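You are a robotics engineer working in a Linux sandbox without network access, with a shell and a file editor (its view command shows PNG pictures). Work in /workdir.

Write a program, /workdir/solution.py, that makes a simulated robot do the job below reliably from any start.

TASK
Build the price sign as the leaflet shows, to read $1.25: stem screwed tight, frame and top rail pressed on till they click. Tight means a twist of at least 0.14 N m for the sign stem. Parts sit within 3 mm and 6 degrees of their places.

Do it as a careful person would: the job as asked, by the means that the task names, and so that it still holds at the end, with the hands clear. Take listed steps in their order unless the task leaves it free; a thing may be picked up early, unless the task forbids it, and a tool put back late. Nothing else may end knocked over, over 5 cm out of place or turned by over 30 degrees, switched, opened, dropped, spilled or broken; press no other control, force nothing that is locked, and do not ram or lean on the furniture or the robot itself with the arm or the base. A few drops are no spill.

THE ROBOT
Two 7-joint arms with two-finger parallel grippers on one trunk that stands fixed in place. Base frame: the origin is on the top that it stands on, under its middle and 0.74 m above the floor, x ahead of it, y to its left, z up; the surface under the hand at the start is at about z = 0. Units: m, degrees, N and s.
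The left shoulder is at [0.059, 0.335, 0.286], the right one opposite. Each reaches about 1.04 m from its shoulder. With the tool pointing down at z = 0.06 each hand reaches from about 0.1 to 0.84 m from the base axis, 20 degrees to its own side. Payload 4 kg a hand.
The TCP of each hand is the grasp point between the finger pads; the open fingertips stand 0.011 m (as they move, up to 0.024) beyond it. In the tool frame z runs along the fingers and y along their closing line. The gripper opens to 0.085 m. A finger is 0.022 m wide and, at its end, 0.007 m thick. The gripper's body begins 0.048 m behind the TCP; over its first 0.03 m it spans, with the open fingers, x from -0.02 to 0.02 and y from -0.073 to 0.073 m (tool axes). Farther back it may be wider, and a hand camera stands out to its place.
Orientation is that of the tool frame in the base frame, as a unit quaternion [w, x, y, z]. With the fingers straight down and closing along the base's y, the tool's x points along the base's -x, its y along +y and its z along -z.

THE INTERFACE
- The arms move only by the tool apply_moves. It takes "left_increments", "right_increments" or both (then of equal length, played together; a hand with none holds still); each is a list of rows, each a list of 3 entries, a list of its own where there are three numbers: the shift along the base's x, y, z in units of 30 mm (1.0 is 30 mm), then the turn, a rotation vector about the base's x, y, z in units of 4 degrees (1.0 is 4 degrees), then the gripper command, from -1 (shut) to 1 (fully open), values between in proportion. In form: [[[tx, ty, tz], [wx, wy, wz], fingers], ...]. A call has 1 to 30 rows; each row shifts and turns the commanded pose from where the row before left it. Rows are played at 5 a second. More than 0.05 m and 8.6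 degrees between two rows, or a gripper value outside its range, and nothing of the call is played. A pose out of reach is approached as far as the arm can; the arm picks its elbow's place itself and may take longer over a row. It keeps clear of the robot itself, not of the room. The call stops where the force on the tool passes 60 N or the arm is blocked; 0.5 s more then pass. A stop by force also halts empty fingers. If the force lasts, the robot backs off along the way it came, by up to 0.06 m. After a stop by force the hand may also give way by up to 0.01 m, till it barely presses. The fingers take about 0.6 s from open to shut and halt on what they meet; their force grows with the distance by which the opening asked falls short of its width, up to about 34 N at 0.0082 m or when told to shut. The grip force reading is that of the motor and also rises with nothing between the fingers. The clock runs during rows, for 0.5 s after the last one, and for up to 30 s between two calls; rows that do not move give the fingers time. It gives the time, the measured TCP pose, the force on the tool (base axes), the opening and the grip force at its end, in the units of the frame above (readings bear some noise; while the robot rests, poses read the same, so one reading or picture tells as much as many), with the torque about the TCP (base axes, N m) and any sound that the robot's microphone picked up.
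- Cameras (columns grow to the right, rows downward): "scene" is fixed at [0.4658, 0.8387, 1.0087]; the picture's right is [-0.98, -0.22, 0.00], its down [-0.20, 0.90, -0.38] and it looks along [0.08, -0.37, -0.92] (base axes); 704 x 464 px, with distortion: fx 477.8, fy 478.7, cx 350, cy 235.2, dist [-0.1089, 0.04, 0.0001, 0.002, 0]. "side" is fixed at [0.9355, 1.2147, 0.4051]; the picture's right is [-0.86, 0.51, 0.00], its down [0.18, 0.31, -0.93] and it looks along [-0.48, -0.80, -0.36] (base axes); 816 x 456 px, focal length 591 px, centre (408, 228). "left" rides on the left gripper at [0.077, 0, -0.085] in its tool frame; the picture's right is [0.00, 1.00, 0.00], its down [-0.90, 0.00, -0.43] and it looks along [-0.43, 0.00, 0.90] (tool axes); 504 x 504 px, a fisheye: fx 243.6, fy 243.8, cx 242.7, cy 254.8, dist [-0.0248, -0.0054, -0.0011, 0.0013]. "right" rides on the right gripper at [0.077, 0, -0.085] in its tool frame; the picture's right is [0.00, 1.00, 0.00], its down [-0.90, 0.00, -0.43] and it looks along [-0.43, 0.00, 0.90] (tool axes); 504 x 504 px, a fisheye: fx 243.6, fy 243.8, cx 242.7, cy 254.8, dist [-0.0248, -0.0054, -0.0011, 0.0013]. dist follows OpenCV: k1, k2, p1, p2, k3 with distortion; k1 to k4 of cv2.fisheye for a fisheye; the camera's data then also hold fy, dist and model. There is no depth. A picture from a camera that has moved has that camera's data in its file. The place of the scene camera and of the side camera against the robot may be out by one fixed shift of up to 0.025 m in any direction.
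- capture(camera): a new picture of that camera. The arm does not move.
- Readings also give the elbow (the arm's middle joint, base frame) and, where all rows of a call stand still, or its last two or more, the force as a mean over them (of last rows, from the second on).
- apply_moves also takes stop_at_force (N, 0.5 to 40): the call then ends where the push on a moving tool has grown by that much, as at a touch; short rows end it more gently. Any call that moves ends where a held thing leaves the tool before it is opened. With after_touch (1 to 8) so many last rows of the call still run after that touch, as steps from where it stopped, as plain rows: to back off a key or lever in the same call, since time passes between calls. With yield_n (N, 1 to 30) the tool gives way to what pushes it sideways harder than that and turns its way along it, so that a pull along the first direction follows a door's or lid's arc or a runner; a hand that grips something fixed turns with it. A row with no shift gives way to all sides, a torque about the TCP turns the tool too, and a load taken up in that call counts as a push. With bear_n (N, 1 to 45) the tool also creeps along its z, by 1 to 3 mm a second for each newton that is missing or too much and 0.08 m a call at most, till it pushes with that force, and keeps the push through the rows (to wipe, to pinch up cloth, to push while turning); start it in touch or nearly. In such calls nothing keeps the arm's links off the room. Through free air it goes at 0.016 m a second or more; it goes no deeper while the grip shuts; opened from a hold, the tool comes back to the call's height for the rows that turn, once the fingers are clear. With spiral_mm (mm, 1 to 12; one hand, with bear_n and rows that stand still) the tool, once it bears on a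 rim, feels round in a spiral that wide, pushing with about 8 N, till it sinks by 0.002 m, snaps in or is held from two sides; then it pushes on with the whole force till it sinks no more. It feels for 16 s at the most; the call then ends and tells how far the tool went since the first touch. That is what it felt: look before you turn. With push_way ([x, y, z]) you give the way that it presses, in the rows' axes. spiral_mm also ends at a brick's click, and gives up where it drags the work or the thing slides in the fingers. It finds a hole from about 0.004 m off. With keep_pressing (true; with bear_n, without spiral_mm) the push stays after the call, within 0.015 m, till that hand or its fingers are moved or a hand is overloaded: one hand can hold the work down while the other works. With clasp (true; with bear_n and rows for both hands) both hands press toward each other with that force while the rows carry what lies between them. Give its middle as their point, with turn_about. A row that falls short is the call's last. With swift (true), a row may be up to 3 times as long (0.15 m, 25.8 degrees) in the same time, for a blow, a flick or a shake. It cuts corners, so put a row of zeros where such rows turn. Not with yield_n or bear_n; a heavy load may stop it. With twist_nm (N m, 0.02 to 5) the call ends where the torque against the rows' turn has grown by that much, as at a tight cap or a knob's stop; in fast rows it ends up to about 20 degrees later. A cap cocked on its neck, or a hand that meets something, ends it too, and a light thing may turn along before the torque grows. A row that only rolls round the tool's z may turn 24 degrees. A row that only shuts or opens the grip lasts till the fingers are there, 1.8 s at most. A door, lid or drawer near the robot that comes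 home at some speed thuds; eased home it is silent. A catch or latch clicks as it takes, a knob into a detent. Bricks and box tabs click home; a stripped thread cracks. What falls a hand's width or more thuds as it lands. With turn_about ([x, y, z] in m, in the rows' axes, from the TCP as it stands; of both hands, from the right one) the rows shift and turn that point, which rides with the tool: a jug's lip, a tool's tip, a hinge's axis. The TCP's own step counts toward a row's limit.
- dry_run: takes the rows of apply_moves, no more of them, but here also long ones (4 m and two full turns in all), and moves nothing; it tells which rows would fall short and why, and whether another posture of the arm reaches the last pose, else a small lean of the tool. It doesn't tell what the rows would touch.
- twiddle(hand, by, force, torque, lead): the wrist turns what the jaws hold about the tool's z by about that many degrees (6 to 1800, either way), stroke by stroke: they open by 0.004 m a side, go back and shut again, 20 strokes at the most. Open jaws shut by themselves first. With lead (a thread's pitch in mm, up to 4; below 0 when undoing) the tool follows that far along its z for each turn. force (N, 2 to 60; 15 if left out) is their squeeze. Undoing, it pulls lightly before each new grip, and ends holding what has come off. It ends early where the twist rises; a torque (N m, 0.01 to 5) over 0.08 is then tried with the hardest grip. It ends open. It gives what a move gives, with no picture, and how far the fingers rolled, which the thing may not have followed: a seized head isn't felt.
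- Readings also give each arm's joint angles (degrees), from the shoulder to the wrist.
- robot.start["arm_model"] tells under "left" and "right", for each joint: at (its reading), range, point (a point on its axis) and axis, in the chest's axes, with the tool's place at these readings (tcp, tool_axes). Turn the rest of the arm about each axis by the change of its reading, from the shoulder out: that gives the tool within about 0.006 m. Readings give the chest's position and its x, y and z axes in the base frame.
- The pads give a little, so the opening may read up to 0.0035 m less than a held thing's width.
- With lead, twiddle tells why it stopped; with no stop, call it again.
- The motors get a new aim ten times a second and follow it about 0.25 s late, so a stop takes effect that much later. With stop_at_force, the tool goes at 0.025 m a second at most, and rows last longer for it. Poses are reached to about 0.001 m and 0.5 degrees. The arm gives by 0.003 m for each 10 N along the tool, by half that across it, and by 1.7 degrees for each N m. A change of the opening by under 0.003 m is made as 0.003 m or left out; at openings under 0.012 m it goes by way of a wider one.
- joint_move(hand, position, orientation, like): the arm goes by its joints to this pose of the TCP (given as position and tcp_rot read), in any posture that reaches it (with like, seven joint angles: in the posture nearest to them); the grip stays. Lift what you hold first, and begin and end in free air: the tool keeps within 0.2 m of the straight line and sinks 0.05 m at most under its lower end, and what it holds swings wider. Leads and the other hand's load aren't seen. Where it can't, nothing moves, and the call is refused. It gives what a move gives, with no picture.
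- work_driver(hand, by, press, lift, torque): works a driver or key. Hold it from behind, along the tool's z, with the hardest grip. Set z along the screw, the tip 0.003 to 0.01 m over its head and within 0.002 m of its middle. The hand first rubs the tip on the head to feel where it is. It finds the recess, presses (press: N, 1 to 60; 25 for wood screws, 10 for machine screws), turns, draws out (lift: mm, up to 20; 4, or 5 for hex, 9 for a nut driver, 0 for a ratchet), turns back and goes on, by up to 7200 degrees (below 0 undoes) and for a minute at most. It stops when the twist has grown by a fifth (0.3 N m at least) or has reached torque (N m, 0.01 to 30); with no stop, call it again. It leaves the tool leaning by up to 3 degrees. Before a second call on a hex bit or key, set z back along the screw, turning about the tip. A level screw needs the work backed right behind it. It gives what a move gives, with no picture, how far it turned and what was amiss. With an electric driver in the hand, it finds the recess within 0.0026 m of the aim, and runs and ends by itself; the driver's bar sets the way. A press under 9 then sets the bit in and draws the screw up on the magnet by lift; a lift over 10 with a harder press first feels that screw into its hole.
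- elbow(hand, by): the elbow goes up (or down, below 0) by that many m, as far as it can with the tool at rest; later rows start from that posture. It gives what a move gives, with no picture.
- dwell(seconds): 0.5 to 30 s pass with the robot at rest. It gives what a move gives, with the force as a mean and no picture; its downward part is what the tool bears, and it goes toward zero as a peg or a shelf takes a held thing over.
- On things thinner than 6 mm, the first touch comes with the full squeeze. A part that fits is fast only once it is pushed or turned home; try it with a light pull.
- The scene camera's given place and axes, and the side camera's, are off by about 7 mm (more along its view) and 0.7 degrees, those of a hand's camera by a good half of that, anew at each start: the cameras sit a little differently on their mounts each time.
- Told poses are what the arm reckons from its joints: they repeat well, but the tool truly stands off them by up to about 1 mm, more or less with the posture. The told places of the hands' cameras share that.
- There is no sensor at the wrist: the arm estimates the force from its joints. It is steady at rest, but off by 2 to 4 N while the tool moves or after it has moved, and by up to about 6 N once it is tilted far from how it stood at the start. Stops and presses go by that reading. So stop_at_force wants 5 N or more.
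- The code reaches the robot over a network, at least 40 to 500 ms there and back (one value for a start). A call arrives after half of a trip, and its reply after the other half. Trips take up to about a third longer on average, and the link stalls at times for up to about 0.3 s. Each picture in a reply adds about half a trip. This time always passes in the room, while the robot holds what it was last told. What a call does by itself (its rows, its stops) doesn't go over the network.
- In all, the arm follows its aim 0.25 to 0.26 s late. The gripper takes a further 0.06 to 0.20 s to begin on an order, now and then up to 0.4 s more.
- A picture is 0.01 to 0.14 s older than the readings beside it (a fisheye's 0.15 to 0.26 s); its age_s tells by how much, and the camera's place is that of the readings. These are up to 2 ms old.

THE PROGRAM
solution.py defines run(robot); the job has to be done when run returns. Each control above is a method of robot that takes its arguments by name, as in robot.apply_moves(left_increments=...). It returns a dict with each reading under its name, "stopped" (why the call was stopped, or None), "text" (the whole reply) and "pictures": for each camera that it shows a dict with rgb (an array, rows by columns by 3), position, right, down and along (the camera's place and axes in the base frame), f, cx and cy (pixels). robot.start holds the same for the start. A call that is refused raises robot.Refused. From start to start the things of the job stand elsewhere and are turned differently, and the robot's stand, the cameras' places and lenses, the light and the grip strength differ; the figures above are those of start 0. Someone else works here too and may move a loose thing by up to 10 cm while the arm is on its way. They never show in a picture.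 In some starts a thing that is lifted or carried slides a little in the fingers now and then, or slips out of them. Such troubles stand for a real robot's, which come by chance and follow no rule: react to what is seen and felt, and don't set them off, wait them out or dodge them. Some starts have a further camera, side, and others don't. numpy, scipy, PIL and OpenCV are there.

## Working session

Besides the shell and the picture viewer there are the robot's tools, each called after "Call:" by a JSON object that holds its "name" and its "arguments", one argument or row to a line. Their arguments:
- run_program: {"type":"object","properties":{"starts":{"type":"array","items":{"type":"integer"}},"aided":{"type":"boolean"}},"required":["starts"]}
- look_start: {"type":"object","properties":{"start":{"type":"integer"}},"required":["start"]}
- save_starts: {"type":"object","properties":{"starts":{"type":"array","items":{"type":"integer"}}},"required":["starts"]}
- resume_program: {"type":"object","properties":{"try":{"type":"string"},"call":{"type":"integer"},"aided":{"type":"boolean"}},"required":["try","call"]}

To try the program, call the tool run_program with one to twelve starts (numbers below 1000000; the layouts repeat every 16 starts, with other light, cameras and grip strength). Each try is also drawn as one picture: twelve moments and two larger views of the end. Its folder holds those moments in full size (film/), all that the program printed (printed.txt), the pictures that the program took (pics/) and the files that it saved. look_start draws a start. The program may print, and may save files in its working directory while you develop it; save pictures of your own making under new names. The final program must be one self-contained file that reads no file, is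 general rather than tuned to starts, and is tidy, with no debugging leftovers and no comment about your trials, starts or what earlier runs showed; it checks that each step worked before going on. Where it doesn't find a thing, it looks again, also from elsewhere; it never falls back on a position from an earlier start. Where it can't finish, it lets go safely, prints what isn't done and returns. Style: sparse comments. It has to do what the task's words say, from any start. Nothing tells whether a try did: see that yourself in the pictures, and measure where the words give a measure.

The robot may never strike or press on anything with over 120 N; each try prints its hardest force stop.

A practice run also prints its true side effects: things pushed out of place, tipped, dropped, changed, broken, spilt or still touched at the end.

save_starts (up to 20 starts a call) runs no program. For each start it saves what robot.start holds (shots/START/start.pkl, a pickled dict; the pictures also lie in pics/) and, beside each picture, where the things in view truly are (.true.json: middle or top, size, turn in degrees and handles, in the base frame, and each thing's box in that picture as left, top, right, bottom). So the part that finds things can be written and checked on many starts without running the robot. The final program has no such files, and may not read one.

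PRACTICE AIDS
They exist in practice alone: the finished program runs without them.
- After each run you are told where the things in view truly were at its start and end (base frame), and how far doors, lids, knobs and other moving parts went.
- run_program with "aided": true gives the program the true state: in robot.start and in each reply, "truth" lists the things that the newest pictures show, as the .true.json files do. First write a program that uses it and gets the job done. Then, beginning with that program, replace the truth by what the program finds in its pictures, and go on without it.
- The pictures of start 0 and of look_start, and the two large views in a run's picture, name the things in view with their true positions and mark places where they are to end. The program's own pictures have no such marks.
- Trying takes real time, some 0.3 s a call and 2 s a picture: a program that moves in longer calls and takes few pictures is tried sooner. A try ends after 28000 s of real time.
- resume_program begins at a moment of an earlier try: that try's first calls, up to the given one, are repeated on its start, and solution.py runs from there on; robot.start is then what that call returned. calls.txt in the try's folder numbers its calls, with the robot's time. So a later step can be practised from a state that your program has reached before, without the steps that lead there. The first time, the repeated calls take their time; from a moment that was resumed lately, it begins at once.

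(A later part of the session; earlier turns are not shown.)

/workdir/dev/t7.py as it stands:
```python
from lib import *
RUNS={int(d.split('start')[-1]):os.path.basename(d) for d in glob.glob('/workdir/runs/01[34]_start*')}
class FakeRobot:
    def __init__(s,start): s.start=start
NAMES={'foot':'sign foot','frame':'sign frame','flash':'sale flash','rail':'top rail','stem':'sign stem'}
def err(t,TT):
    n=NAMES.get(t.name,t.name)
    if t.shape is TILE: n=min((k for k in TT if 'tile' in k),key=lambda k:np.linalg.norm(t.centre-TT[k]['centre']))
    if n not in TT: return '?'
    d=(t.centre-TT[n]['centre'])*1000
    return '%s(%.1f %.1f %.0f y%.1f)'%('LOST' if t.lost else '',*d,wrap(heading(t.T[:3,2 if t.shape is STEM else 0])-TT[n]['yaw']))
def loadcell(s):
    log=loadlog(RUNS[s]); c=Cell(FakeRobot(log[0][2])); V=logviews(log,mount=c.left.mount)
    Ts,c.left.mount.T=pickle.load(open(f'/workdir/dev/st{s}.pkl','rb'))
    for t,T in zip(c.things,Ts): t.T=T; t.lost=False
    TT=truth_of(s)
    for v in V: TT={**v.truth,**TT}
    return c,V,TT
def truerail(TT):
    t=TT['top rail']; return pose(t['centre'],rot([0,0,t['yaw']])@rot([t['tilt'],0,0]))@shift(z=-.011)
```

```bash
cd /workdir; cat src/g_handling.py
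```

```text
# ---------------------------------------------------------------- handling parts

LETTING_GO = 0.009
SPOTS = apply(BENCH, [(x, y, 0) for x in np.arange(-0.33, 0.2, 0.04) for y in np.arange(-0.17, 0.06, 0.04)])
MISSES = np.array([(0, 0, 0), (0, 1.3, 0), (1.5, 0, 0), (-1.5, 0, 0), (0, -1.3, 0)]) * MM
MEETINGS = np.array(list(itertools.product((0.36, 0.44, 0.52), (0.14, 0.26, 0.38), (0.2, 0.28))))


def cheapest(options, rough, extra):
    """The least cost and its option; the slow `extra` is worked out only while it can matter."""
    best, least = None, np.inf
    for k in np.argsort(rough)[:800]:
        if rough[k] + 0.1 >= least:
            break
        cost = rough[k] + extra(options[k])
        if cost < least:
            best, least = options[k], cost
    return least, best


def scattered(shape, attitudes, places, along=(1, 1, 1)):
    """Every attitude with the shape's middle at every place."""
    centres = attitudes[:, :3, :3] @ shape.centre + attitudes[:, :3, 3]
    return moved(attitudes, (places[:, None] - centres) * along).reshape(-1, 4, 4)


@functools.lru_cache(None)
def midair(shape):
    return scattered(shape, pose(R=Rotation.random(900, random_state=0).as_matrix()), MEETINGS)


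@functools.lru_cache(500)
def offering(hand, shape, grip):
    """For each pose of a part in midair: the hand's strain with that grip on it, and how far the tool points left."""
    T = midair(shape) @ grip.T
    return hand.reach(T).astype(np.float32), T[:, 1, 2].astype(np.float32)


@functools.lru_cache(None)
def apart(a, b):
    """Whether two hands can have these grips on one thing at a time."""
    return angle(a.T[:3, 2], b.T[:3, 2]) > 65 and all(
        gripper(a.T @ shift(z=-i), a.opening).clearance(gripper(b.T @ shift(z=-j), b.opening), 0.005) > 0.0025
        for i, j in ((0, 0), (0.025, 0), (0, 0.025)))


@functools.lru_cache(None)
def takes(shape, grip):
    """Whether the open fingers get into that grip without touching the part, and both pads then bear on it."""
    body, spots = Body(shape, np.eye(4)), np.mgrid[-10.5:11, 1:2, -25.5:0].reshape(3, -1).T
    pads = [apply(grip.T, spots * (MM, s * (grip.width / 2 - 1.5 * MM), MM) + UP * fingertip(grip.width)) for s in (-1, 1)]
    return (Body(swept_gripper(round(grip.opening, 3), HOVER), grip.T).clearance(body) > 0.5 * MM
            and all((np.min([s.distance(pad) for s in shape.solids], axis=0) < 0).sum() > 3 for pad in pads))


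class Handler(Cell):
    """Picks parts up, changes the grip on them and sets them in."""

    def crowding(self, T, opening, thing):
        """A cost for the want of room on the way to T along the fingers."""
        cost, body = 0.0, Body(swept_gripper(round(opening, 3), HOVER), T)
        for obstacle in [*SURROUNDINGS, *self.standing([thing])]:
            room = body.clearance(obstacle, 0.012)
            if room < -0.2 * MM:
                return np.inf
            cost += 0.6 * (1 - room / 0.012) ** 3
        return cost

    def picking(self, thing, grips, further=lambda grip: 0):
        """The cost of the best of these grips on a thing where it is, with any further cost, and that grip."""
        def extra(grip):
            cost = self.crowding(thing.T @ grip.T, grip.opening, thing)
            return cost + further(grip) if cost < np.inf and (grip.cost < 3 or takes(thing.shape, grip)) else np.inf

        costs = [g.cost + sum(g.width == m.width and angle(g.T[:3, 2], m.T[:3, 2]) < 35 for m in thing.missed) for g in grips]
        return cheapest(grips, self.left.reach(thing.T @ np.array([g.T for g in grips])) + costs, extra)

    def placing(self, thing, grip, seat, homes):
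        """The cost of setting a thing at the best of its homes on the seat with that grip, and that home."""
        if abs(apply(grip.T, UP * fingertip(grip.width))[0]) > 0.03:
            return np.inf, None
        places, costs = zip(*homes)
        return cheapest(places, self.left.reach(seat.T @ np.array(places) @ grip.T) + costs,
                        lambda home: self.crowding(seat.T @ home @ grip.T, grip.width + LETTING_GO, thing))

    def direct_grip(self, thing, seat, homes):
        """The cost of the best grip that both takes the thing from where it is and sets it in, and that grip."""
        grips = thing.kind.grips if thing.seat else [g for g in thing.kind.usual if g.cost < 1 or not thing.askew]
        return self.picking(thing, grips, lambda grip: self.placing(thing, grip, seat, homes)[0])

    def laying(self, thing, grip, onward=()):
        """The cost of laying a thing on the best free spot, where one of the onward grips can take it, and its pose."""
        def above_bench(rest, g):
            return gripper(rest @ g.T, g.opening).heights[0] > -1.5 * MM

        def extra(T):
            if min(Body(thing.shape, T).clearance(o) for o in self.standing([thing])) < 0.02 \
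                    or apply(inv(BENCH) @ T, thing.shape.corners)[:, 1].max() > 0.1:
                return np.inf
            return sum(self.crowding(moved(T, UP * 1.5 * MM) @ g.T, g.opening, thing) for g in [grip, *again[:1]])

        found = [(np.inf, None)]
        for rest in thing.kind.rests:
            again = sorted((g for g in onward if above_bench(rest, g)), key=onward.get) if onward else []
            if above_bench(rest, grip) and (again or not onward):
                poses = scattered(thing.shape, pose(R=rot(np.arange(0, 360, 15)[:, None] * UP)) @ rest, SPOTS, (1, 1, 0))
                rough = sum(self.left.reach(poses @ g.T) for g in [grip, *again[:1]])
                found.append(cheapest(poses, rough + np.linalg.norm(poses[:, :3, 3] - thing.T[:3, 3], axis=1), extra))
        return min(found, key=lambda f: f[0])

    def meeting_strain(self, thing, left, right):
        (a, a_leftward), (b, b_leftward) = offering(self.left, thing.shape, left), offering(self.right, thing.shape, right)
        return np.where(a_leftward < b_leftward - 0.8, a + b, np.inf)

    def meeting(self, thing, left, right):
        """The cost of the best pose of a thing in the air for both hands to have these grips on it, and that pose."""
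        return cheapest(midair(thing.shape), self.meeting_strain(thing, left, right) if apart(left, right) else [],
                        lambda T: np.inf if any(self.crowding(moved(T, -UP * 0.03) @ g.T, OPEN, thing) for g in (left, right)) else 0)

    def relay(self, thing, first, onward):
        """The right hand's best grip to take a thing from the left hand's and give it back for an onward one, or None."""
        ways = [(g, last) for g in thing.kind.usual if apart(first, g) for last in onward]
        strains = [sum(self.meeting_strain(thing, left, g).min() for left in (first, last)) for g, last in ways]

        def extra(k):
            g, last = ways[k]
            return self.meeting(thing, last, g)[0] + self.meeting(thing, first, g)[0] - strains[k] if apart(last, g) else np.inf

        k = cheapest(range(len(ways)), [g.cost + onward[last] + s for (g, last), s in zip(ways, strains)], extra)[1]
        return None if k is None else ways[k][0]

    def shut_on(self, hand, thing, grip):
        """Shuts the fingers on a thing, which they turn and shift till it lies flat between them."""
        hand.fingers(0)
        note("grip", thing, hand.width / MM, *difference(thing.T @ grip.T, hand.T))  #DEV
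        if not max(0.4 * grip.width, grip.width - 4.5 * MM) < hand.width < grip.width + 2.5 * MM:
            hand.fingers(grip.opening)
            hand.line(hand.aim @ shift(z=-HOVER))
            raise Trouble(f"the fingers missed the {thing.name}")
        hand.load, hand.grip, hand.sure = thing, grip, grip.cost < 1 or not thing.askew
        hand.hold = inv(nudged(grip.T, difference(thing.T @ grip.T, hand.T) * (1, 0, 1, 0, 1, 0)))

    def come_to(self, thing, grip):
        """Brings the open fingers round a thing, with a last look at it on the way."""
        hand = self.left
        hand.fingers(grip.opening)
        hand.travel(thing.T @ grip.T @ shift(z=-HOVER))
        self.follow(thing.root, [hand.look()])
        hand.line(thing.T @ grip.T @ shift(z=0.01 - HOVER))
        goal = thing.T @ grip.T @ shift(z=0.5 * MM)
        if hand.feel(goal, 10) > 3 * MM and hand.feel(goal, 10) > 3 * MM:
            hand.line(hand.aim @ shift(z=-0.05))
            raise Trouble(f"something is in the way of the fingers at the {thing.name}")

    def pick(self, thing, grip):
        """Grips a thing and lifts it: straight up, or else sideways out from under what overhangs it."""
        hand = self.left
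        thing.missed += [grip] * (not thing.seat)
        self.come_to(thing, grip)
        self.shut_on(hand, thing, grip)
        thing.seat, thing.askew, thing.missed, self.clicked = None, False, [], False
        start, obstacles = hand.aim, self.obstacles(hand)

        def room(by):
            return np.array([min(body.clearance(o) for body in hand.bodies(moved(start, by))) for o in obstacles])

        def scraping(way):
            steps = [*np.linspace(0 * UP, way[0], 3)[1:], *np.linspace(way[0], way[1], 6)[1:]]
            headroom = min(room(way[1] + UP * h).min() for h in (0, 0.04, 0.08))
            return sum(300 * np.maximum(0, least - room(by)).sum() for by in steps) + 40 * max(0, 0.015 - headroom)

        least = np.minimum(room(0 * UP), 0.004) - 0.001
        ways = [(UP * 0.02, UP * 0.065)] + [(UP * h, UP * h + 0.08 * aside) for h in (0.02, 0.007) for aside in
                                            [-start[:3, 2]] + [direction(a, 15) for a in range(0, 360, 30)]]
        rough = [0.6 * (k > 0) + np.minimum(hand.strain(moved(start, way[1])) / 5, 5) for k, way in enumerate(ways)]
        way = cheapest(ways, rough, scraping)[1]
        note("lift", thing, *way[1] / MM)  #DEV
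        hand.line(moved(start, way[0]), 0.004)
        hand.line(moved(start, way[1]))

    def drag(self, thing):
        """Draws a thing that can't be gripped to a freer spot, with the fingertips on top of it."""
        hand, others, centre = self.left, self.standing([thing]), thing.centre

        def tightness(way):
            passing = min(Body(thing.shape, moved(thing.T, k * way + UP * MM)).clearance(o)
                          for k in (0.15, 0.3, 0.5, 0.75, 1) for o in others)
            room = min(o.distance(centre + way + UP * np.c_[[0, 0.05, 0.1]], 0.1) for o in others)
            return 300 * max(0, -passing) + 40 * (0.1 - room) + 100 * max(0, apply(inv(BENCH), centre + way)[1] - 0.07)

        ways = [d * direction(a) for a in range(0, 360, 15) for d in (0.03, 0.055, 0.08)]
        ways = sorted(((tightness(way), way) for way in ways), key=lambda w: w[0])[:12]
        rays = unit([(x, y, -0.5) for x in (0, -0.011, 0.011) for y in (0, -0.011, 0.011)])
        spots = [centre + UP * 0.5 + ray * far for ray, far in zip(rays, thing.entry(centre + UP * 0.5, rays)) if far < 1]
        leans = [(0, 0), (25, 0), (0, 25), (0, -25), (0, 45), (0, -45), (0, 60), (0, -60), (40, 0)]
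        options = [(pose(spot, axes(-UP, direction(a)) @ rot([x, y, 0]))
                    @ shift(-0.011 * np.sign(-y), -0.008 * np.sign(x), -fingertip(0)),
                    np.hypot(x, y) / 60 + 30 * np.linalg.norm((spot - centre)[:2]))
                   for spot in spots for a in range(0, 360, 30) for x, y in leans]

        def drawing(T):
            if self.crowding(T, 0, thing) == np.inf:
                return np.inf, None
            return cheapest([way for _, way in ways], [cost + hand.reach(moved(T, way)) for cost, way in ways],
                            lambda way: sum(self.crowding(moved(T, k * way), 0, thing) for k in (0.25, 0.5, 0.75, 1)) / 2)

        T = cheapest([T for T, _ in options], [cost + hand.reach(T) + ways[0][0] for T, cost in options],
                     lambda T: drawing(T)[0] - ways[0][0])[1]
        if T is None:
            raise Trouble(f"the {thing.name} can't be got at where it is")
        way = drawing(T)[1]
        note("drag", thing, *way / MM, *T[:3, 2])  #DEV
        hand.fingers(0)
        hand.travel(T @ shift(z=-HOVER))
        hand.line(moved(T, UP * 0.006))
        hand.feel(moved(T, -UP * 0.006), 6)
        hand.press(7, between(hand.aim, moved(hand.aim, way), 0.005))
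        hand.line(moved(hand.aim, UP * 0.006))
        hand.line(hand.aim @ shift(z=-HOVER))
        thing.T, thing.fallen = moved(thing.T, way), True

    def lay(self, T):
        """Lays the left hand's load on the bench."""
        hand, thing = self.left, self.left.load
        hand.travel(moved(T, UP * 0.05) @ inv(hand.hold))
        hand.feel(moved(T, -UP * 2 * MM) @ inv(hand.hold))
        self.release(hand)
        thing.T = T

    def meet(self, thing, guest, grip):
        """Brings the other hand before the held thing, ready for that grip, and returns its view of it."""
        host = self.other(guest)
        T = self.meeting(thing, *[grip if hand is guest else host.grip for hand in self.hands])[1]
        if T is None:
            raise Trouble(f"the hands can't meet at the {thing.name}")
        guest.fingers(grip.opening)
        if np.linalg.norm(guest.aim[:3, 3] - host.aim[:3, 3]) < 0.2:
            guest.travel(guest.waiting)
        host.travel(T @ host.grip.T)
        guest.travel(T @ grip.T @ shift(z=-HOVER))
        view = guest.look()
        free = Free([thing], (2, 0.5, 3, 0.3, 3, 0.3), host.T @ shift(z=0.012))
        matched = share(fit([thing], [view], [free], (), (12, 8, 5, 3, 2))[thing])
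        note("meet", thing, matched, *free.value)  #DEV
        if matched < 0.4:
            free.set(0)
        return view

    def show(self, thing):
        """Shows the faces of the held thing to the right hand's camera till it is read."""
        hand = self.left
        facing = [Grip(pose(thing.shape.centre + s * Y * 0.1, axes(-s * Y, x)) @ turn(y=25) @ shift(-0.04), 0, OPEN, 0)
                  for s in (1, -1) for x in (X, -X, UP, -UP)]
        for side in sorted((facing[:4], facing[4:]), key=lambda side: side[0].T[:3, 2] @ hand.grip.T[:3, 2]):
            grip = cheapest(side, np.zeros(4), lambda g: self.meeting(thing, hand.grip, g)[0])[1]
            view, before = self.meet(thing, self.right, grip) if grip else hand.look(), thing.T
            self.read(thing, [view])
            change = inv(before) @ thing.T
            hand.hold, hand.grip = hand.hold @ change, hand.grip.at(inv(change) @ hand.grip.T)
            if thing.way_known:
                return
        self.put_down(hand)

    def hand_over(self, thing, taker, grip):
        giver = self.other(taker)
        self.meet(thing, taker, grip)
        goal = thing.T @ grip.T
        taker.line(goal @ shift(z=0.02 - HOVER))
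        if taker.feel(goal, 10) > 3 * MM:
            taker.line(taker.aim @ shift(z=-0.05))
            raise Trouble(f"the {taker.name} hand can't get at the {thing.name}")
        self.shut_on(taker, thing, grip)
        giver.load = None
        giver.fingers(giver.grip.opening)
        giver.line(giver.aim @ shift(z=-HOVER))

    def take(self, thing, seat, homes, may_lay):
        """Picks a thing up; where no grip from there will set it in, it is first brought somewhere handier."""
        grip = thing.way_known and self.direct_grip(thing, seat, homes)[1]
        if grip:
            return self.pick(thing, grip)
        onward, grips, options = self.setting_grips(thing, seat, homes), list(thing.kind.grips), []
        while len(options) < 8 and (grip := self.picking(thing, grips)[1]):
            options.append(grip)
            grips.remove(grip)
        for grip in options if may_lay and thing.way_known and onward else ():
            T = self.laying(thing, grip, onward)[1]
            if T is not None:
                self.pick(thing, grip)
                return self.lay(T)
        for grip in options:
            if self.relay(thing, grip, onward):
                return self.pick(thing, grip)
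        if options:
            self.pick(thing, options[0])
        elif thing.seat:
            raise Trouble(f"the {thing.name} can't be gripped where it is")
        else:
            self.drag(thing)

    def setting_grips(self, thing, seat, homes):
        return {g: cost for g in thing.kind.usual if (cost := g.cost + self.placing(thing, g, seat, homes)[0]) < np.inf}

    def settle(self, thing, seat, homes):
        """Whether a thing has come to rest in one of its homes, as a fallen one may."""
        for home, _ in homes:
            x, y, z, *tilt, yaw = difference(seat.T @ home, thing.T)
            if thing.way_known and not thing.missed and np.hypot(x, y) < 3 and -7 < z < 3 and np.hypot(*tilt) < 6 and abs(yaw) < 8:
                thing.set_in(seat, home @ turn(z=yaw))
        return thing.seat is seat

    def install(self, thing, seat, homes, **lowering):
        """Brings a thing from wherever it is to one of its homes on the seat, by as many changes of grip as it takes."""
        for turns in range(12):
            if thing.seat is seat:
                return
            if not self.holder(thing):
                self.inspect(thing)
                if not self.settle(thing, seat, homes):
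                    self.take(thing, seat, homes, turns < 2)
            elif self.right.load:
                onward = self.setting_grips(thing, seat, homes)
                grip = cheapest(list(onward), list(onward.values()), lambda g: self.meeting(thing, g, self.right.grip)[0])[1]
                if grip:
                    self.hand_over(thing, self.left, grip)
                else:
                    self.put_down(self.right)
            elif not thing.way_known:
                self.show(thing)
            elif self.left.sure and (home := self.placing(thing, self.left.grip, seat, homes)[1]) is not None:
                self.park()
                self.lower(seat, home, **lowering)
            elif grip := self.relay(thing, self.left.grip, self.setting_grips(thing, seat, homes)):
                self.hand_over(thing, self.right, grip)
            else:
                self.put_down(self.left)
        raise Trouble(f"no grip on the {thing.name} will set it in")

    def park(self):
        if gap(self.right.aim, self.right.waiting)[0] > 0.01 and not self.right.load:
            self.right.travel(self.right.waiting)

    def lower(self, seat, home, rim, enough, spiral=None, post=0):
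        """Lowers the load, which meets the seat at the height `rim`, till it is within `enough` of its home, and lets go.

        With a post on one side along the seat's x, the load keeps clear of its top and then slides down along it.
        """
        hand, thing, entry, toward = self.left, self.left.load, rim - home[2, 3], post * MM * X

        def over(height, aside=0):
            return seat.T @ pose(UP * height + aside) @ home @ inv(hand.hold)

        def height():
            return (inv(seat.T) @ thing.T - home)[2, 3]

        def sight():
            side, own = self.right.look() if witness else self.watch_load(), hand.look()
            self.follow(seat.root, [own], side and self.right)
            self.check_hold(own, side, seat)
            return side and self.right

        if seat.lost:
            raise Trouble(f"the {seat.name} is not to be seen")
        top = max(t.heights[1] for t in self.group(seat.root))
        clear, witness = max(top + 0.008 - Body(thing.shape, seat.T @ home).heights[0], entry + 0.025), None
        hand.travel(over(clear + 0.018, -4 * toward))
        for miss in MISSES[:3 if spiral else None]:
            witness = sight()
            slid, turned = gap(inv(hand.hold), hand.grip.T)
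            if slid > 5 * MM or turned > 5:
                hand.grip = hand.grip.at(inv(hand.hold))
                return
            hand.line(over(clear, -4 * toward))
            if hand.feel(over(entry + 0.015, -4 * toward)) < 3 * MM:
                witness = sight()
                hand.line(over(entry + 0.009, miss), gain=0.7)
                hand.line(over(entry + 0.004, miss + toward), gain=0.7)
                note("aim", thing, *difference(seat.T @ shift(z=entry + 0.004) @ home, thing.T))  #DEV
                hand.feel(over(-2 * MM, miss / 2), 6, over(max(entry - 0.006, 0), miss + toward))
                note("felt", thing, *difference(seat.T @ home, thing.T))  #DEV
                if height() > enough and spiral:
                    hand.press(8, spiral_mm=spiral)
                    note("spiralled", thing, *difference(seat.T @ home, thing.T))  #DEV
                if height() < enough:
                    self.follow(seat.root, [hand.look()], witness)
                    thing.set_in(seat, home)
                    self.release(hand)
                    return self.park()
            hand.line(moved(hand.aim, UP * (clear - height())), 0.006)
        hand.sure = False
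        raise Trouble(f"the {thing.name} does not go in")

    def release(self, hand):
        hand.load = None
        hand.fingers(hand.grip.width + LETTING_GO)
        hand.line(hand.aim @ shift(z=-0.03), 0.008)
        hand.line(hand.aim @ shift(z=-0.03))

    def put_down(self, hand):
        """Gets rid of the load on a free spot, as gently as the grip allows."""
        thing = hand.load
        T = self.laying(thing, hand.grip)[1] if hand is self.left else None
        if T is not None:
            return self.lay(T)
        attitudes = pose(R=rot(np.arange(0, 360, 15)[:, None] * UP)) @ thing.T
        poses = scattered(thing.shape, attitudes, SPOTS + UP * 0.1) @ inv(hand.hold)
        T = cheapest(poses, hand.reach(poses), lambda T: 100 * (0.03 - min(
            body.clearance(o) for body in hand.bodies(moved(T, -UP * hand.lowest(T))) for o in self.standing())))[1]
        if T is not None:
            hand.travel(T)
        hand.feel(moved(hand.aim, -UP * hand.lowest(hand.aim)))
        self.release(hand)
        thing.fallen = thing.askew = True

    def recover(self, look):
        """Draws the hands back and, if need be, finds out afresh where everything is."""
        for hand in self.hands:
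            hand.unload()
            if hand.clearance(hand.aim) < 0.005 and hand.load:
                hand.feel(moved(hand.aim, UP * 0.06), 15)
            elif hand.clearance(hand.aim) < 0.005:
                hand.fingers(max(hand.opening, hand.width + LETTING_GO * (hand.width > 0.002)))
                hand.feel(hand.aim @ shift(z=-0.04), 15)
        self.park()
        if any(thing.lost for thing in self.things[1:]) or (look and not any(hand.load for hand in self.hands)):
            self.survey()
```

```bash
cd /workdir; cat src/h_job.py src/b_parts.py
```

```text
# ---------------------------------------------------------------- the job

TIGHT = 0.2
RAIL_RESTING = shift(z=1.5 * MM) @ RAIL_HOME
STEM_HOMES = [(turn(z=a) @ STEM_ON_STUD, 0) for a in range(0, 360, 15)]
RAIL_HOMES = [(RAIL_RESTING @ turn(z=a), 0) for a in (0, 180)]
FLASH_HOMES = [(FLASH_HOME @ turn(z=a), 0) for a in (0, 180)]
STEM_TURNING = [g for a in range(0, 180, 15) for g in grips(0, 24, 45, direction(a), -UP, (0, 0, 24))]
FRAME_PRESSING = FRAME_KIND.usual[:6]
RAIL_PRESSING = grips(0, 0, 0, Y, -UP, (0, 0, 22), (0, 10, -10))


class Assembly(Handler):
    """The leaflet's steps. Each goes on from wherever an earlier attempt at it left off."""

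    def find_parts(self):
        if not self.surveys:
            place_camera_by_fingers([View(self.robot.start["pictures"]["right"], self.right.width, self.right.mount)])
            self.park()
            self.survey()
        missing = [t.name for t in self.things if t.lost and t.root is t and t is not self.leaflet]
        if missing:
            raise Trouble(f"not found: {', '.join(missing)}")

    def examine(self, thing, within):
        """Looks at the sign, twice if in doubt, and makes sure that a part sits where it is thought to."""
        front = heading(-(self.frame.T if self.frame.root is self.foot else FACING)[:3, 1])
        for station in (front, 28), (front + 30, 18):
            views = self.look_at(thing, station, distance=0.2)
            self.follow(self.foot, views)
            home = thing.T
            matched = self.adjust(thing, views, (2, 0, 4, 0, 2, 0))
            (off, turned), thing.T = gap(home, thing.T), home
            if thing.shape is TILE or thing is self.rail:
                self.read(thing, views)
            upright, thing.T = thing.T[2, 2] > 0 and (thing is self.rail or gap(home, thing.T)[1] < 90), home
            if matched > 0.3 and off < within and turned < 4 and upright:
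                return
        thing.lose()
        raise Trouble(f"the {thing.name} does not sit as it should")

    def fit_stem(self):
        hand, stem = self.left, self.stem
        self.install(stem, self.foot, STEM_HOMES, rim=32 * MM, enough=3 * MM, spiral=4)
        self.examine(stem, 8 * MM)
        self.come_to(stem, self.best(stem, STEM_TURNING))
        level = hand.aim
        for _ in range(6):
            reply = hand.call("twiddle", hand=hand.name, by=720, force=15, torque=TIGHT, lead=1.25)
            note("twiddle", stem, reply["stopped"], reply.get("fingers rolled"))  #DEV
            if "twist" in (reply["stopped"] or "") and abs(reply.get("fingers rolled", 0)) < 30:
                break
        hand.opening = hand.width
        hand.call("elbow", hand=hand.name, by=0.3)
        hand.line(moved(level, -UP * 0.008))
        hand.fingers(0)
        hand.tare = hand.reading("force")[2]
        twist = hand.press(10, [hand.aim @ turn(z=2 * max(k, 0)) for k in range(-2, 11)])["left_moment"][2]
        hand.fingers(0.045)
        twist -= hand.reading("moment")[2]
        note("twist", stem, twist)  #DEV
        hand.line(moved(hand.aim, UP * HOVER))
        if twist < TIGHT:
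            raise Trouble("the stem is not tight")
        stem.T = moved(stem.T, UP * (STEM_HOME - stem.T)[2, 3])

    def frame_homes(self):
        """The frame's homes, facing about the bench's front, with a cost for the room they leave the later steps."""
        frame, rail = self.frame, Body(RAIL, self.frame.T)
        tiles = [next(t for t in self.tiles if t.label == label) for label in PRICE]
        before, homes = {thing: thing.T for thing in [frame, *tiles]}, []
        for yaw in (0, 15, -15, 30, -30):
            frame.T = pose(self.foot.T[:3, 3]) @ FACING @ turn(z=yaw) @ FRAME_HOME
            rail.T = frame.T @ RAIL_HOME
            level = [cost for g, cost in self.setting_grips(self.rail, frame, RAIL_HOMES).items() if abs(g.T[2, 2]) < 0.5]
            costs = [min(level, default=np.inf), self.direct_grip(self.flash, rail, FLASH_HOMES)[0]]
            for tile, home in zip(tiles, TILE_HOMES):
                costs.append(self.direct_grip(tile, frame, [(home, 0)])[0])
                tile.T = frame.T @ home
            note("yaw", frame, yaw, *map(float, costs))  #DEV
            homes.append((inv(self.foot.T) @ frame.T, np.minimum(costs, 9).sum() + abs(yaw) / 20))
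            for thing, T in before.items():
                thing.T = T
            if max(costs) < 3:
                break
        return homes

    def fit_frame(self):
        hand, frame = self.left, self.frame
        if frame.seat is not self.foot:
            self.install(frame, self.foot, self.frame_homes(), rim=92.3 * MM, enough=9 * MM, spiral=4)
        grip = self.best(frame, FRAME_PRESSING)
        self.come_to(frame, grip)
        hand.grip = grip
        hand.fingers(0)
        self.click(28, 42)
        frame.T = self.foot.T @ turn(z=heading((inv(self.foot.T) @ frame.T)[:3, 0])) @ FRAME_HOME
        self.release(hand)
        self.confirm(frame, grip)

    def best(self, thing, grips):
        grip = self.picking(thing, grips)[1]
        if grip is None:
            raise Trouble(f"the {thing.name} can't be got at on the sign")
        return grip

    def click(self, *forces):
        """Presses down, harder each time, till a click is heard."""
        for force in forces:
            self.left.press(force)
            note("press", self.frame, self.clicked, self.left.T[2, 3] / MM)  #DEV
            if self.clicked:
                return

    def confirm(self, thing, grip):
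        """Makes sure that a pressed part has clicked and sits level; one that hasn't clicked is to be put on anew."""
        if not self.clicked:
            thing.missed.append(grip)
            thing.lose()
            raise Trouble(f"the {thing.name} did not click")
        self.examine(thing, 2 * MM)

    def read_tiles(self):
        block = self.numeral_block
        for turned in (0, 180):
            views = self.look_at(block, (heading(-block.T[:3, 1]) + turned, 52), distance=0.26)
            self.follow(block, views)
            for tile in self.tiles:
                if not tile.label:
                    self.read(tile, views)
            labels = [t.label for t in self.tiles]
            if all(labels.count(label) == 1 for label in PRICE):
                return
            for tile in self.tiles:
                if labels.count(tile.label) > 1:
                    tile.label = None
        raise Trouble("the tiles of the price can't be told from the others")

    def fit_tile(self, label):
        tile, home = next(t for t in self.tiles if t.label == label), TILE_HOMES[PRICE.index(label)]
        homes = [(home, 0), (shift(z=28 * MM) @ home, 3)]  # from a grip that doesn't fit in, it slides the last bit
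        self.install(tile, self.frame, homes, rim=74 * MM, enough=10 * MM, post=int(home[0, 3] / 0.06))
        tile.set_in(self.frame, home)
        self.examine(tile, 3 * MM)

    def fit_rail(self):
        hand, rail = self.left, self.rail
        self.install(rail, self.frame, RAIL_HOMES, rim=108 * MM, enough=4 * MM)
        self.examine(rail, 6 * MM)
        grip = self.best(rail, RAIL_PRESSING)
        hand.fingers(0)
        hand.travel(moved(rail.T @ grip.T, UP * 0.045))
        self.follow(self.foot, [hand.look()])
        hand.line(moved(rail.T @ grip.T, UP * 0.008))
        hand.feel(moved(rail.T @ grip.T, -UP * 0.006))
        note("touch", rail, *difference(rail.T @ grip.T, hand.T))  #DEV
        self.click(20, 30, 42)
        hand.line(moved(hand.aim, UP * 0.04))
        rail.T = moved(rail.T, UP * (self.frame.T @ RAIL_HOME - rail.T)[2, 3])
        self.confirm(rail, grip)

    def fit_flash(self):
        self.install(self.flash, self.rail, FLASH_HOMES, rim=22 * MM, enough=6.5 * MM, spiral=3)
        self.examine(self.flash, 3 * MM)

    def attempt(self, step, *arguments):
        for tries in range(16):
            try:
                if tries:
                    self.recover(look=tries % 2 == 0)
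                step(*arguments)
                return True
            except Trouble as trouble:
                print(f"Trouble: {trouble}")
                note("TROUBLE", self.foot, trouble)  #DEV
        return False

    def build(self):
        """Goes through the steps. Returns those that are not done."""
        steps = {"find the parts": (self.find_parts,), "read the tiles": (self.read_tiles,),
                 "screw the stem on": (self.fit_stem,), "press the frame on": (self.fit_frame,),
                 **{f"put tile {label} in": (self.fit_tile, label) for label in PRICE},
                 "press the rail on": (self.fit_rail,), "put the flash in": (self.fit_flash,)}
        for name in list(steps):
            if not self.attempt(*steps[name]):
                break
            del steps[name]
        return list(steps)


def run(robot):
    job = Assembly(robot)
    undone = job.build()
    for hand in job.hands:
        try:
            if hand.load:
                job.put_down(hand)
            hand.travel(hand.waiting)
        except Trouble as trouble:
            print(f"Trouble: {trouble}")
    print("Not done: " + "; ".join(undone) if undone else "The sign is built.")


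# ---------------------------------------------------------------- the parts (mm; x right, y back, z up)

CAMERA = pose((0.0768, 0, -0.0851), np.c_[Y, -direction(0, 25.5), direction(180, 64.5)])


def fingertip(width):
    """How far (m) the fingertips stand beyond the TCP at that opening."""
    return 0.0245 - 0.057 + np.sqrt(0.057 ** 2 - (width / 2 - 0.0055) ** 2)


@functools.lru_cache(None)
def gripper_shape(width, whole):
    w, tip = width / 2 / MM, fingertip(width) / MM
    solids = [box(76, 80, (-150, -64)), box(44, 76, (-66, -56))]
    if whole:
        solids += [lathe([(50, -355), (50, -145)], sides=10), box((38, 105), 36, (-135, -85)),
                   box((-56, -38), 60, (-138, -88)), box((38, 88), 92, (-185, -138))]
    for s in (-1, 1):
        solids.append(Solid([(x, s * y, z) for x in (-11, 11) for y, z in
                             ((w, tip), (w + 8, tip), (w + 15, tip - 12), (w + 15, tip - 40), (w, tip - 38))]))
        solids.append(Solid([(x, s * y, z) for x in (-19, 19) for y, z in
                             ((w + 2, tip - 38), (w + 30, tip - 38), (w / 2 + 52, -78), (6, -82))]))
    return Shape(solids)


def gripper(T, width, whole=True):
    return Body(gripper_shape(round(width, 3), whole), T)


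@functools.lru_cache(None)
def swept_gripper(width, way):
    """The room that the gripper takes as it comes that far (m) along its fingers."""
    return Shape([Solid(np.r_[s.corners, s.corners - UP * way] / MM) for s in gripper_shape(width, True).solids])


def block_shape(x, y):
    return Shape([box(x, y, (18.8, 19), "wood"), box(x - 0.2, y - 0.2, (0, 18.8))], 3)


def frame_shape():
    solids = [lathe([(12, 0), (12, 21)], "black", 24), box(201, 11.5, (20, 28), "black"),
              Solid([(x, y, z) for x in (-90, 90) for y, z in ((3, 28), (5.75, 28), (5.75, 74), (5, 74), (3, 69))], "black")]
    for x in (-45.5, 0, 45.5):
        solids += [box((x - 1, x + 1), (-4, 3), (28, 72), "black"), box((x - 5, x + 5), (-5.75, -4), (28, 74), "black")]
    for s in (-1, 1):
        solids += [box((s * 89.5, s * 100.5), 11.5, (28, 98), "black"),
                   box((s * 86, s * 91), (-5.75, -4), (28, 74), "black"),
                   Solid([(s * 95 + a * r, b * r, z) for a in (-1, 1) for b in (-1, 1)
                          for r, z in ((3, 97), (3, 104.5), (1.4, 108))], "black")]
    return Shape(solids)


def flash_shape():
    star = [(42 * k * np.cos(a), 45 + 28 * k * np.sin(a))
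            for a, k in zip(np.radians(np.arange(0, 360, 15)), itertools.cycle((1, 0.82)))]
    plates = [star[1::2]] + [[star[i - 1], star[i], star[i + 1], (0, 45)] for i in range(0, 24, 2)]
    return Shape([Solid([(x, y, z) for x, z in plate for y in (-1.5, 1.5)], "orange") for plate in plates]
                 + [box(36, 3, (12, 30), "orange"), box(24, 3, (0, 13), "orange")], 1.5)


FOOT = Shape([lathe([(59.8, 2.2), (59.7, 10.2), (57.6, 12.3), (17, 15.5)], "black", 72), lathe([(50, 0), (50, 2)], sides=8),
              lathe([(16.5, 15), (13.5, 20)], "black", 24), lathe([(3.6, 20), (3.6, 31), (2.7, 32)], "shiny", 16)], 1.5)
STEM = Shape([lathe([(12, 0), (12, 56)], "steel"), lathe([(7, 56), (7, 69), (5, 72)], "steel", 24)], 1.5)
FRAME, FLASH = frame_shape(), flash_shape()
RAIL = Shape([box(207, 16, (0, 22), "green")])
TILE = Shape([box(40, 4, (0, 66), "tile")], 1.5)
NUMERAL_BLOCK, FITTING_BLOCK = block_shape(130, 170), block_shape(190, 125)
LEAFLET = Shape([Solid([(x, y, z) for x in (-210, 210) for y, z in ((0, 1), (0.5, 1), (134, 265), (134.5, 265))], "white"),
                 Solid([(x, y, z) for x in (-208, 208) for y, z in ((2, 0), (135, 262), (195, 0))])], 6)
LEAFLET_FOOTPRINT = Shape([box(420, (0, 40), (0, 1), "white"), box(420, (40, 300), (0, 1))], 50)

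BENCH = pose((0.55, 0.55, 0), rot([0, 0, 45]))
BENCH_TOP = Body(Shape([box(1600, (-430, 140), (-40, 0))]), BENCH)

BLOCK_SLOTS = [shift(x * MM, y * MM, 5 * MM) for y in (70, 0, -70) for x in (-36, 36)]
FRAME_IN_BLOCK, FLASH_IN_BLOCK = shift(0, 40 * MM, 5 * MM), shift(-40 * MM, -35 * MM, 7 * MM)
STEM_ON_STUD, STEM_HOME, FRAME_HOME = shift(z=25 * MM), shift(z=20 * MM), shift(z=75.3 * MM)
TILE_HOMES = [shift((k - 1.5) * 45.5 * MM, 0, 28 * MM) for k in range(4)]
RAIL_HOME, FLASH_HOME = shift(z=98 * MM), shift(z=10 * MM)
PRICE = ("$", "1.", "2", "5")

GLYPHS = dict(zip(("$", "1.", "2", "5", "7", "9"), np.array([[[".+#".index(c) for c in word] for word in row.split()] for row in """
    ............. ............. ............. ............. ............. .............
    ......+...... ....++....... ....++##+.... ...#######+.. ...######+... ....++#+.....
    ....####+.... ..+###+...... ...#######... ...#######+.. ...#######... ...######....
    ...######+... .+####+...... ..+##+..##+.. ...##+....... .......##+... ..+##..+##...
    ..+##..+##... ....##+...... ..+##...###.. ...##........ .......##+... ..##+...##...
    ..+##...#+... ....##+...... ..+#+...###.. ...##........ .......##.... ..##....##+..
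    ...##+....... ....##+...... ........##+.. ...##++++.... ......+##.... ..##....##+..
    ...+###...... ....##+...... .......+##... ...#######... ......###.... ..##+...##+..
    .....###+.... ....##+...... ......+##+... ...##+..##+.. ......##+.... ..+##+++##+..
    ......+##.... ....##+...... ......###.... ........+##.. ......##..... ...+###+##+..
    .......+##... ....##+...... .....###..... .........##.. .....+##..... ........##+..
    ..+#+...##... ....##+...... ....+##+..... .........##.. .....+##..... ........##+..
    ...##...##... ....##+...... ...+##+...... ..+#+...+##.. .....##+..... ..+#....##...
    ...+##+##+... ....##+..+#+. ..+###....... ..+##...+#+.. .....##...... ..##+..+##...
    ....++#++.... ....##+..+##. ..########+.. ...###++##... ....+##...... ..+##++##+...
    ............. ....++...+++. ..########+.. ....+####+... ....+##...... ...+####+....
    """.strip().splitlines()]).transpose(1, 0, 2)))
RAIL_GAPS = (-1.7, 29.3)


class Grip:
    """A pose of the tool in a part's axes, with the width (m) that it holds and the opening to come with."""

    def __init__(self, T, width, opening, cost):
        self.T, self.width, self.opening, self.cost = T, width, opening, cost

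    def at(self, T):
        return Grip(T, self.width, self.opening, self.cost)


def grips(cost, width, opening, closing, way, deepest, tilts=(0,)):
    """Grips that come along `way`, or tilted from it about the closing line, with the pads reaching `deepest`."""
    found = []
    for tilt, side in itertools.product(tilts, (1, -1)):
        along = rot(closing * tilt) @ way
        tip = (deepest - way * 11 * abs(np.sin(np.radians(tilt)))) * MM
        R = axes(along, side * np.cross(closing, along))
        found.append(Grip(pose(tip - along * fingertip(width * MM), R), width * MM, opening * MM,
                          cost + abs(tilt - tilts[0]) / 80))
    return found


def all_round(cost, closing, x, y, z):
    """Grips from all sides on the two faces of a box (mm) that lie across the closing line."""
    low, high = np.transpose([(-s / 2, s / 2) if np.isscalar(s) else s for s in (x, y, z)])
    size, found = high - low, []
    for way in np.r_[np.eye(3), -np.eye(3)][np.tile(closing, 2) == 0]:
        depth, across = abs(size @ way), np.abs(np.cross(closing, way))
        for aside in np.unique(np.array([-1, 0, 1]) * max(0, size @ across / 2 - 11)):
            deepest = (low + high) / 2 + across * aside + way * (min(depth - 0.3, 14) - depth / 2)
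            width = size @ closing
            found += grips(cost + abs(aside) / 60, width, min(width + 12, 85), closing, way, deepest,
                           (0, 15, -15, 30, -30, 45, -45, 60, -60))
    return found


def either(make):
    return make(1) + make(-1)


def flipped(shape, T, about):
    """The pose, and the pose turned over about each of these axes through the shape's middle."""
    return [T] + [T @ pose(shape.centre, rot(180 * axis)) @ pose(-shape.centre) for axis in about]


class Kind:
    """A part's shape, the turns that leave it alike to the eye, its ways of lying, and its usual and rare grips."""

    def __init__(self, shape, flips=(), tips=(0,), usual=(), rare=()):
        self.shape, self.flips, self.usual, self.grips = shape, flips, usual, [*usual, *rare]
        self.rests = [moved(T, -UP * apply(T, shape.corners)[:, 2].min()) for T in [turn(x=a) for a in tips]]


STEM_KIND = Kind(STEM, [Y], (-90, 0), grips(0, 24, 45, X, Y, (0, 10.5, 28), (-40, -30, -50, -10, 15, 35))
                 + [g for a in range(0, 180, 30) for g in grips(0, 24, 45, direction(a), -UP, (0, 0, 28))],
                 [g.at(turn(z=a) @ g.T) for a in range(0, 180, 30) for g in all_round(3, X, 24, 24, (0, 56))])
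FRAME_KIND = Kind(FRAME, [UP], (93.3, -93.3), grips(0, 11.5, 32, Y, -UP, (0, 0, 41), (0, 12, -12, 24, -24))
                  + either(lambda s: either(lambda t: grips(2, 54, 72, UP, s * Y, (t * 45.5, s * 4, 47), (0, 20, -20))))
                  + either(lambda s: grips(2, 24, 45, X, s * Y, (0, s * 10, 7), (0, s * 25)))
                  + either(lambda s: grips(3, 11.5, 36, Y, s * X, (s * -76, 0, 45), (0, 25, -25))),
                  all_round(3, Y, 201, 11.5, (20, 28)) + all_round(3, X, 24, 20, (0, 20)) + all_round(3, Y, 10, 11.5, (28, 74))
                  + either(lambda s: all_round(3, UP, sorted((s * 40, s * 51)), 11.5, (20, 74))
                           + all_round(3, Y, sorted((s * 40, s * 51)), 11.5, (28, 74))
                           + all_round(4, Y, sorted((s * 89.5, s * 100.5)), 11.5, (20, 98))
                           + all_round(4, X, sorted((s * 89.5, s * 100.5)), 11.5, (76, 98))))
TILE_KIND = Kind(TILE, [X, Y, UP], (90, -90), grips(0, 4, 20, Y, -UP, (0, 0, 48), (0, 15, -15, 30, -30))
                 + grips(2, 4, 26, Y, UP, (0, 0, 22), (0, 25, -25, 45, -45))
                 + either(lambda s: grips(2, 4, 26, Y, s * X, (0, 0, 13), (0, s * -25)))
                 + either(lambda s: [g for z in (13, 33, 53)
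                                     for g in grips(2, 40, 50, X, s * Y, (0, s * 1.7, z), (0, 20, -20))])
                 + either(lambda s: grips(3, 66, 76, UP, s * Y, (0, s * 1.7, 33), (0, 15, -15))),
                 all_round(3, Y, 40, 4, (0, 66)) + all_round(3, X, 40, 4, (0, 66)) + all_round(4, UP, 40, 4, (0, 66)))
FLASH_KIND = Kind(FLASH, [Y], (90, -90), grips(0, 3, 20, Y, -UP, (0, 0, 45), (0, 12, -12, 24, -24, 36, -36))
                  + either(lambda s: grips(2, 3, 26, Y, s * X, (s * -18, 0, 42), (0, 25, -25)))
                  + either(lambda s: grips(2, 24, 34, X, s * Y, (0, s * 1.2, -1.5)))
                  + either(lambda s: grips(3, 73, 84, UP, s * Y, (0, s * 1.2, 36.5))),
                  all_round(3, Y, 56, 3, (24, 66)) + all_round(3, Y, 24, 3, (0, 30))
                  + all_round(3, X, 24, 3, (-12, 22)) + all_round(4, UP, 38, 3, (0, 73)))
RAIL_KIND = Kind(RAIL, [Y], (90, -90, 0), grips(0, 16, 36, Y, -UP, (0, 0, 5), (0, 15, -15, 30, -30))
                 + either(lambda s: grips(0, 22, 40, UP, s * Y, (0, s * -2.2, 11)))
                 + either(lambda s: grips(1, 22, 40, UP, s * Y, (0, s * 6, 11), (0, 25, -25)))
                 + grips(2, 16, 36, Y, UP, (0, 0, 18), (0, 25, -25))
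                 + either(lambda s: grips(3, 16, 40, Y, s * X, (s * -80, 0, 11), (0, 25, -25))),
                 [g for x in (-70, 0, 70) for closing in (Y, UP) for g in all_round(3, closing, (x - 34, x + 34), 16, (0, 22))])


class Thing(Body):
    """A thing on the bench, and what is known of it."""

    def __init__(self, name, kind, seat=None, place=np.eye(4)):
        super().__init__(kind.shape, place)
        self.name, self.kind, self.seat, self.label = name, kind, seat, None
        self.lost, self.fallen, self.askew, self.way_known = True, False, False, False
        self.missed = []  # grips that have failed on it where it lies

    @property
    def root(self):
        return self.seat.root if self.seat else self

    def set_in(self, seat, home):
        self.seat, self.T, self.fallen, self.askew = seat, seat.T @ home, False, False

    def lose(self):
        self.lost, self.fallen, self.way_known, self.seat = True, True, False, None
```

```bash
cd /workdir/dev; cat replay.py; cat rec.py; ls ../runs; ls ../runs/021_start11; ls
```

```text
from t7 import *
import lib
exec(open('/workdir/dev/rec.py').read().split('def snapshot')[1].split('def run(robot)')[0].join(['def snapshot','']))
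class Run:
    def __init__(s,run):
        s.log=loadlog(run); s.states=pickle.load(open(glob.glob(f'/workdir/runs/{run}')[0]+'/states.pkl','rb'))
    def at(s,k,before=False):
        """job as it stood after it had digested call k (or before the call), and that call's view"""
        j=Assembly(FakeRobot(s.log[0][2])); restore(j,s.states[k-before])
        for n,kw,r in s.log[:k+1]:
            if isinstance(r,dict): j.reply.update(r)
        r=s.log[k][2]; v=None
        for h in j.hands:
            if isinstance(r,dict) and h.name in r['pictures']:
                v=View(r['pictures'][h.name],h.width,h.mount); v.truth={t['name']:t for t in r.get('truth',[])}
                o=j.other(h); v.hiders=[gripper(o.T,o.width),*h.bodies(h.T)[1:]]
        return j,v
    def pic(s,k,what,fov=70,size=(500,500),before=False,**kw):
        j,v=s.at(k,before); t=next(t for t in j.things if t.name==what); B=[b for b in j.standing() if b.root is t.root]+[t]*bool(j.holder(t))
        if j.holder(t): v.hiders=v.hiders[:1]
        return zoomv(v,t.centre,fov,size,bodies=B,blockers=j.standing(),up=-v.T[:3,1],**kw)
    def calls(s,a,b,h='left'):
        for k in range(a,b+1):
            n,kw,r=s.log[k]
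            print(k,n,{x:(len(y) if 'incr' in x else y) for x,y in kw.items()},*([r] if isinstance(r,str) else [r.get(h+'_'+x,'') for x in('position','force','width')]+[(r.get('stopped') or '')[:70],r.get('heard','')]))


NAMES = {'foot': 'sign foot', 'frame': 'sign frame', 'flash': 'sale flash', 'rail': 'top rail', 'stem': 'sign stem', 'tile $': 'dollar tile',
         'tile 1.': 'numeral one tile', 'tile 2': 'numeral two tile', 'tile 5': 'numeral five tile', 'tile 7': 'numeral seven tile', 'tile 9': 'numeral nine tile'}
LOG, TRUTH, STATES = [], {}, {}
def note(what, thing, *values):
    t = TRUTH.get(NAMES.get(thing.name, thing.name)); e = ''
    if t and what not in ('candidate', 'twiddle', 'twist', 'aim', 'felt', 'spiralled', 'press', 'touch', 'grip', 'hold'):
        e = ' ERR %.1f %.1f %.1f y%.1f' % (*(thing.centre - t['centre']) * 1000, (heading(thing.T[:3, 2 if thing.shape is STEM else 0]) - t['yaw'] + 90) % 180 - 90)
    line = '#%d %s %s: %s%s' % (len(LOG) - 1, what, thing.name, ' '.join('%.2f' % v if isinstance(v, float) else str(v) for v in values), e)
    open('notes.txt', 'a').write(line + '\n')

_run, _init = run, Cell.__init__
def _remember(self, robot):
    global JOB
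    JOB = self; _init(self, robot)
Cell.__init__ = _remember
def snapshot():
    ix = lambda t: JOB.things.index(t) if t else None
    return dict(things=[{**{k: v for k, v in vars(t).items() if k not in ('shape', 'kind', 'seat', 'missed')}, 'seat': ix(t.seat)} for t in JOB.things],
                hands=[dict(mount=h.mount.T, gain=h.mount.gain, aim=h.aim, opening=h.opening, tare=h.tare, sure=h.sure, hold=h.hold, load=ix(h.load), grip=vars(h.grip) if h.grip else None) for h in JOB.hands],
                job={k: (v.copy() if isinstance(v, (set, list)) else v) for k, v in vars(JOB).items() if k in ('surveys', 'clicked')})
def restore(job, s):
    for t, d in zip(job.things, s['things']):
        vars(t).update(d); t.seat = None if d['seat'] is None else job.things[d['seat']]
    for h, d in zip(job.hands, s['hands']):
        h.mount.T, h.mount.gain, h.aim, h.opening, h.tare, h.hold = d['mount'], d['gain'], d['aim'], d['opening'], d['tare'], d['hold']
        h.sure = d.get('sure', True); h.load = None if d['load'] is None else job.things[d['load']]; h.grip = Grip(**d['grip']) if d['grip'] else None
    vars(job).update(s['job'])
def run(robot):
    import pickle, traceback, time
    def slim(r):
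        if 'truth' in r and r['pictures']: TRUTH.clear(); TRUTH.update({t['name']: t for t in r['truth']})
        return {**r, "pictures": {c: {k: v for k, v in p.items() if k != "rgb"} for c, p in r["pictures"].items()}}
    class Proxy:
        start, Refused = robot.start, robot.Refused
        def __getattr__(self, name):
            def f(**kw):
                STATES[len(LOG) - 1] = snapshot()
                try:
                    r = getattr(robot, name)(**kw)
                except robot.Refused as e:
                    LOG.append((name, kw, str(e))); raise
                LOG.append((name, kw, slim(r))); return r
            return f
    LOG.append(("start", {}, slim(robot.start)))
    t0 = time.time()
    try:
        _run(Proxy())
    except Exception:
        print(traceback.format_exc()[-900:])
    finally:
        STATES[len(LOG) - 1] = snapshot()
        pickle.dump(LOG, open("log.pkl", "wb")); pickle.dump(STATES, open("states.pkl", "wb"))
        print("REAL %.0f s, CPU %.0f s, SIM %.0f s" % (time.time() - t0, time.process_time(), JOB.reply['t']))
002_start0
003_start7
004_start7
005_start0
006_start0
007_start0
008_start0
009_start0
010_start0
011_start0
012_start0
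013_start0
013_start1
014_start10
014_start13
014_start2
014_start3
014_start4
014_start5
014_start7
014_start8
015_start1
015_start8
016_start1
017_start1
018_start1
018_start15
018_start2
018_start3
018_start5
018_start8
019_start0
019_start1
019_start2
019_start5
020_start1
020_start2
020_start4
020_start6
020_start7
020_start9
021_start10
021_start11
021_start12
021_start13
021_start14
021_start19
021_start2
021_start24
021_start31
021_start38
calls.txt
film
film.png
log.pkl
notes.txt
pics
printed.txt
solution.py
states.pkl
base.py
build.py
c0.pkl
c7.pkl
drop.py
drops.pkl
e1.py
e2.py
e3.py
e4.py
e5.py
e6.py
e7.py
e8.py
ed.py
faces.pkl
fix1.py
fix2.py
fix3.py
fix4.py
fix5.py
l1.png
lib.py
m.png
m1.png
m2.png
m3.png
mock.py
mont.py
mounts.pkl
rec.py
replay.py
st0.pkl
st1.pkl
st10.pkl
st13.pkl
st2.pkl
st3.pkl
st4.pkl
st5.pkl
st7.pkl
st8.pkl
t1.py
t10.py
t11.py
t12.py
t13.py
t14.py
t15.py
t16.py
t17.py
t18.py
t19.py
t2.py
t20.py
t21.py
t22.py
t23.py
t24.py
t25.py
t26.py
t27.py
t28.py
t29.py
t3.py
t30.py
t31.py
t32.py
t33.py
t34.py
t35.py
t36.py
t37.py
t38.py
t4.py
t5.py
t6.py
t7.py
t8.py
t9.py
view.py
```

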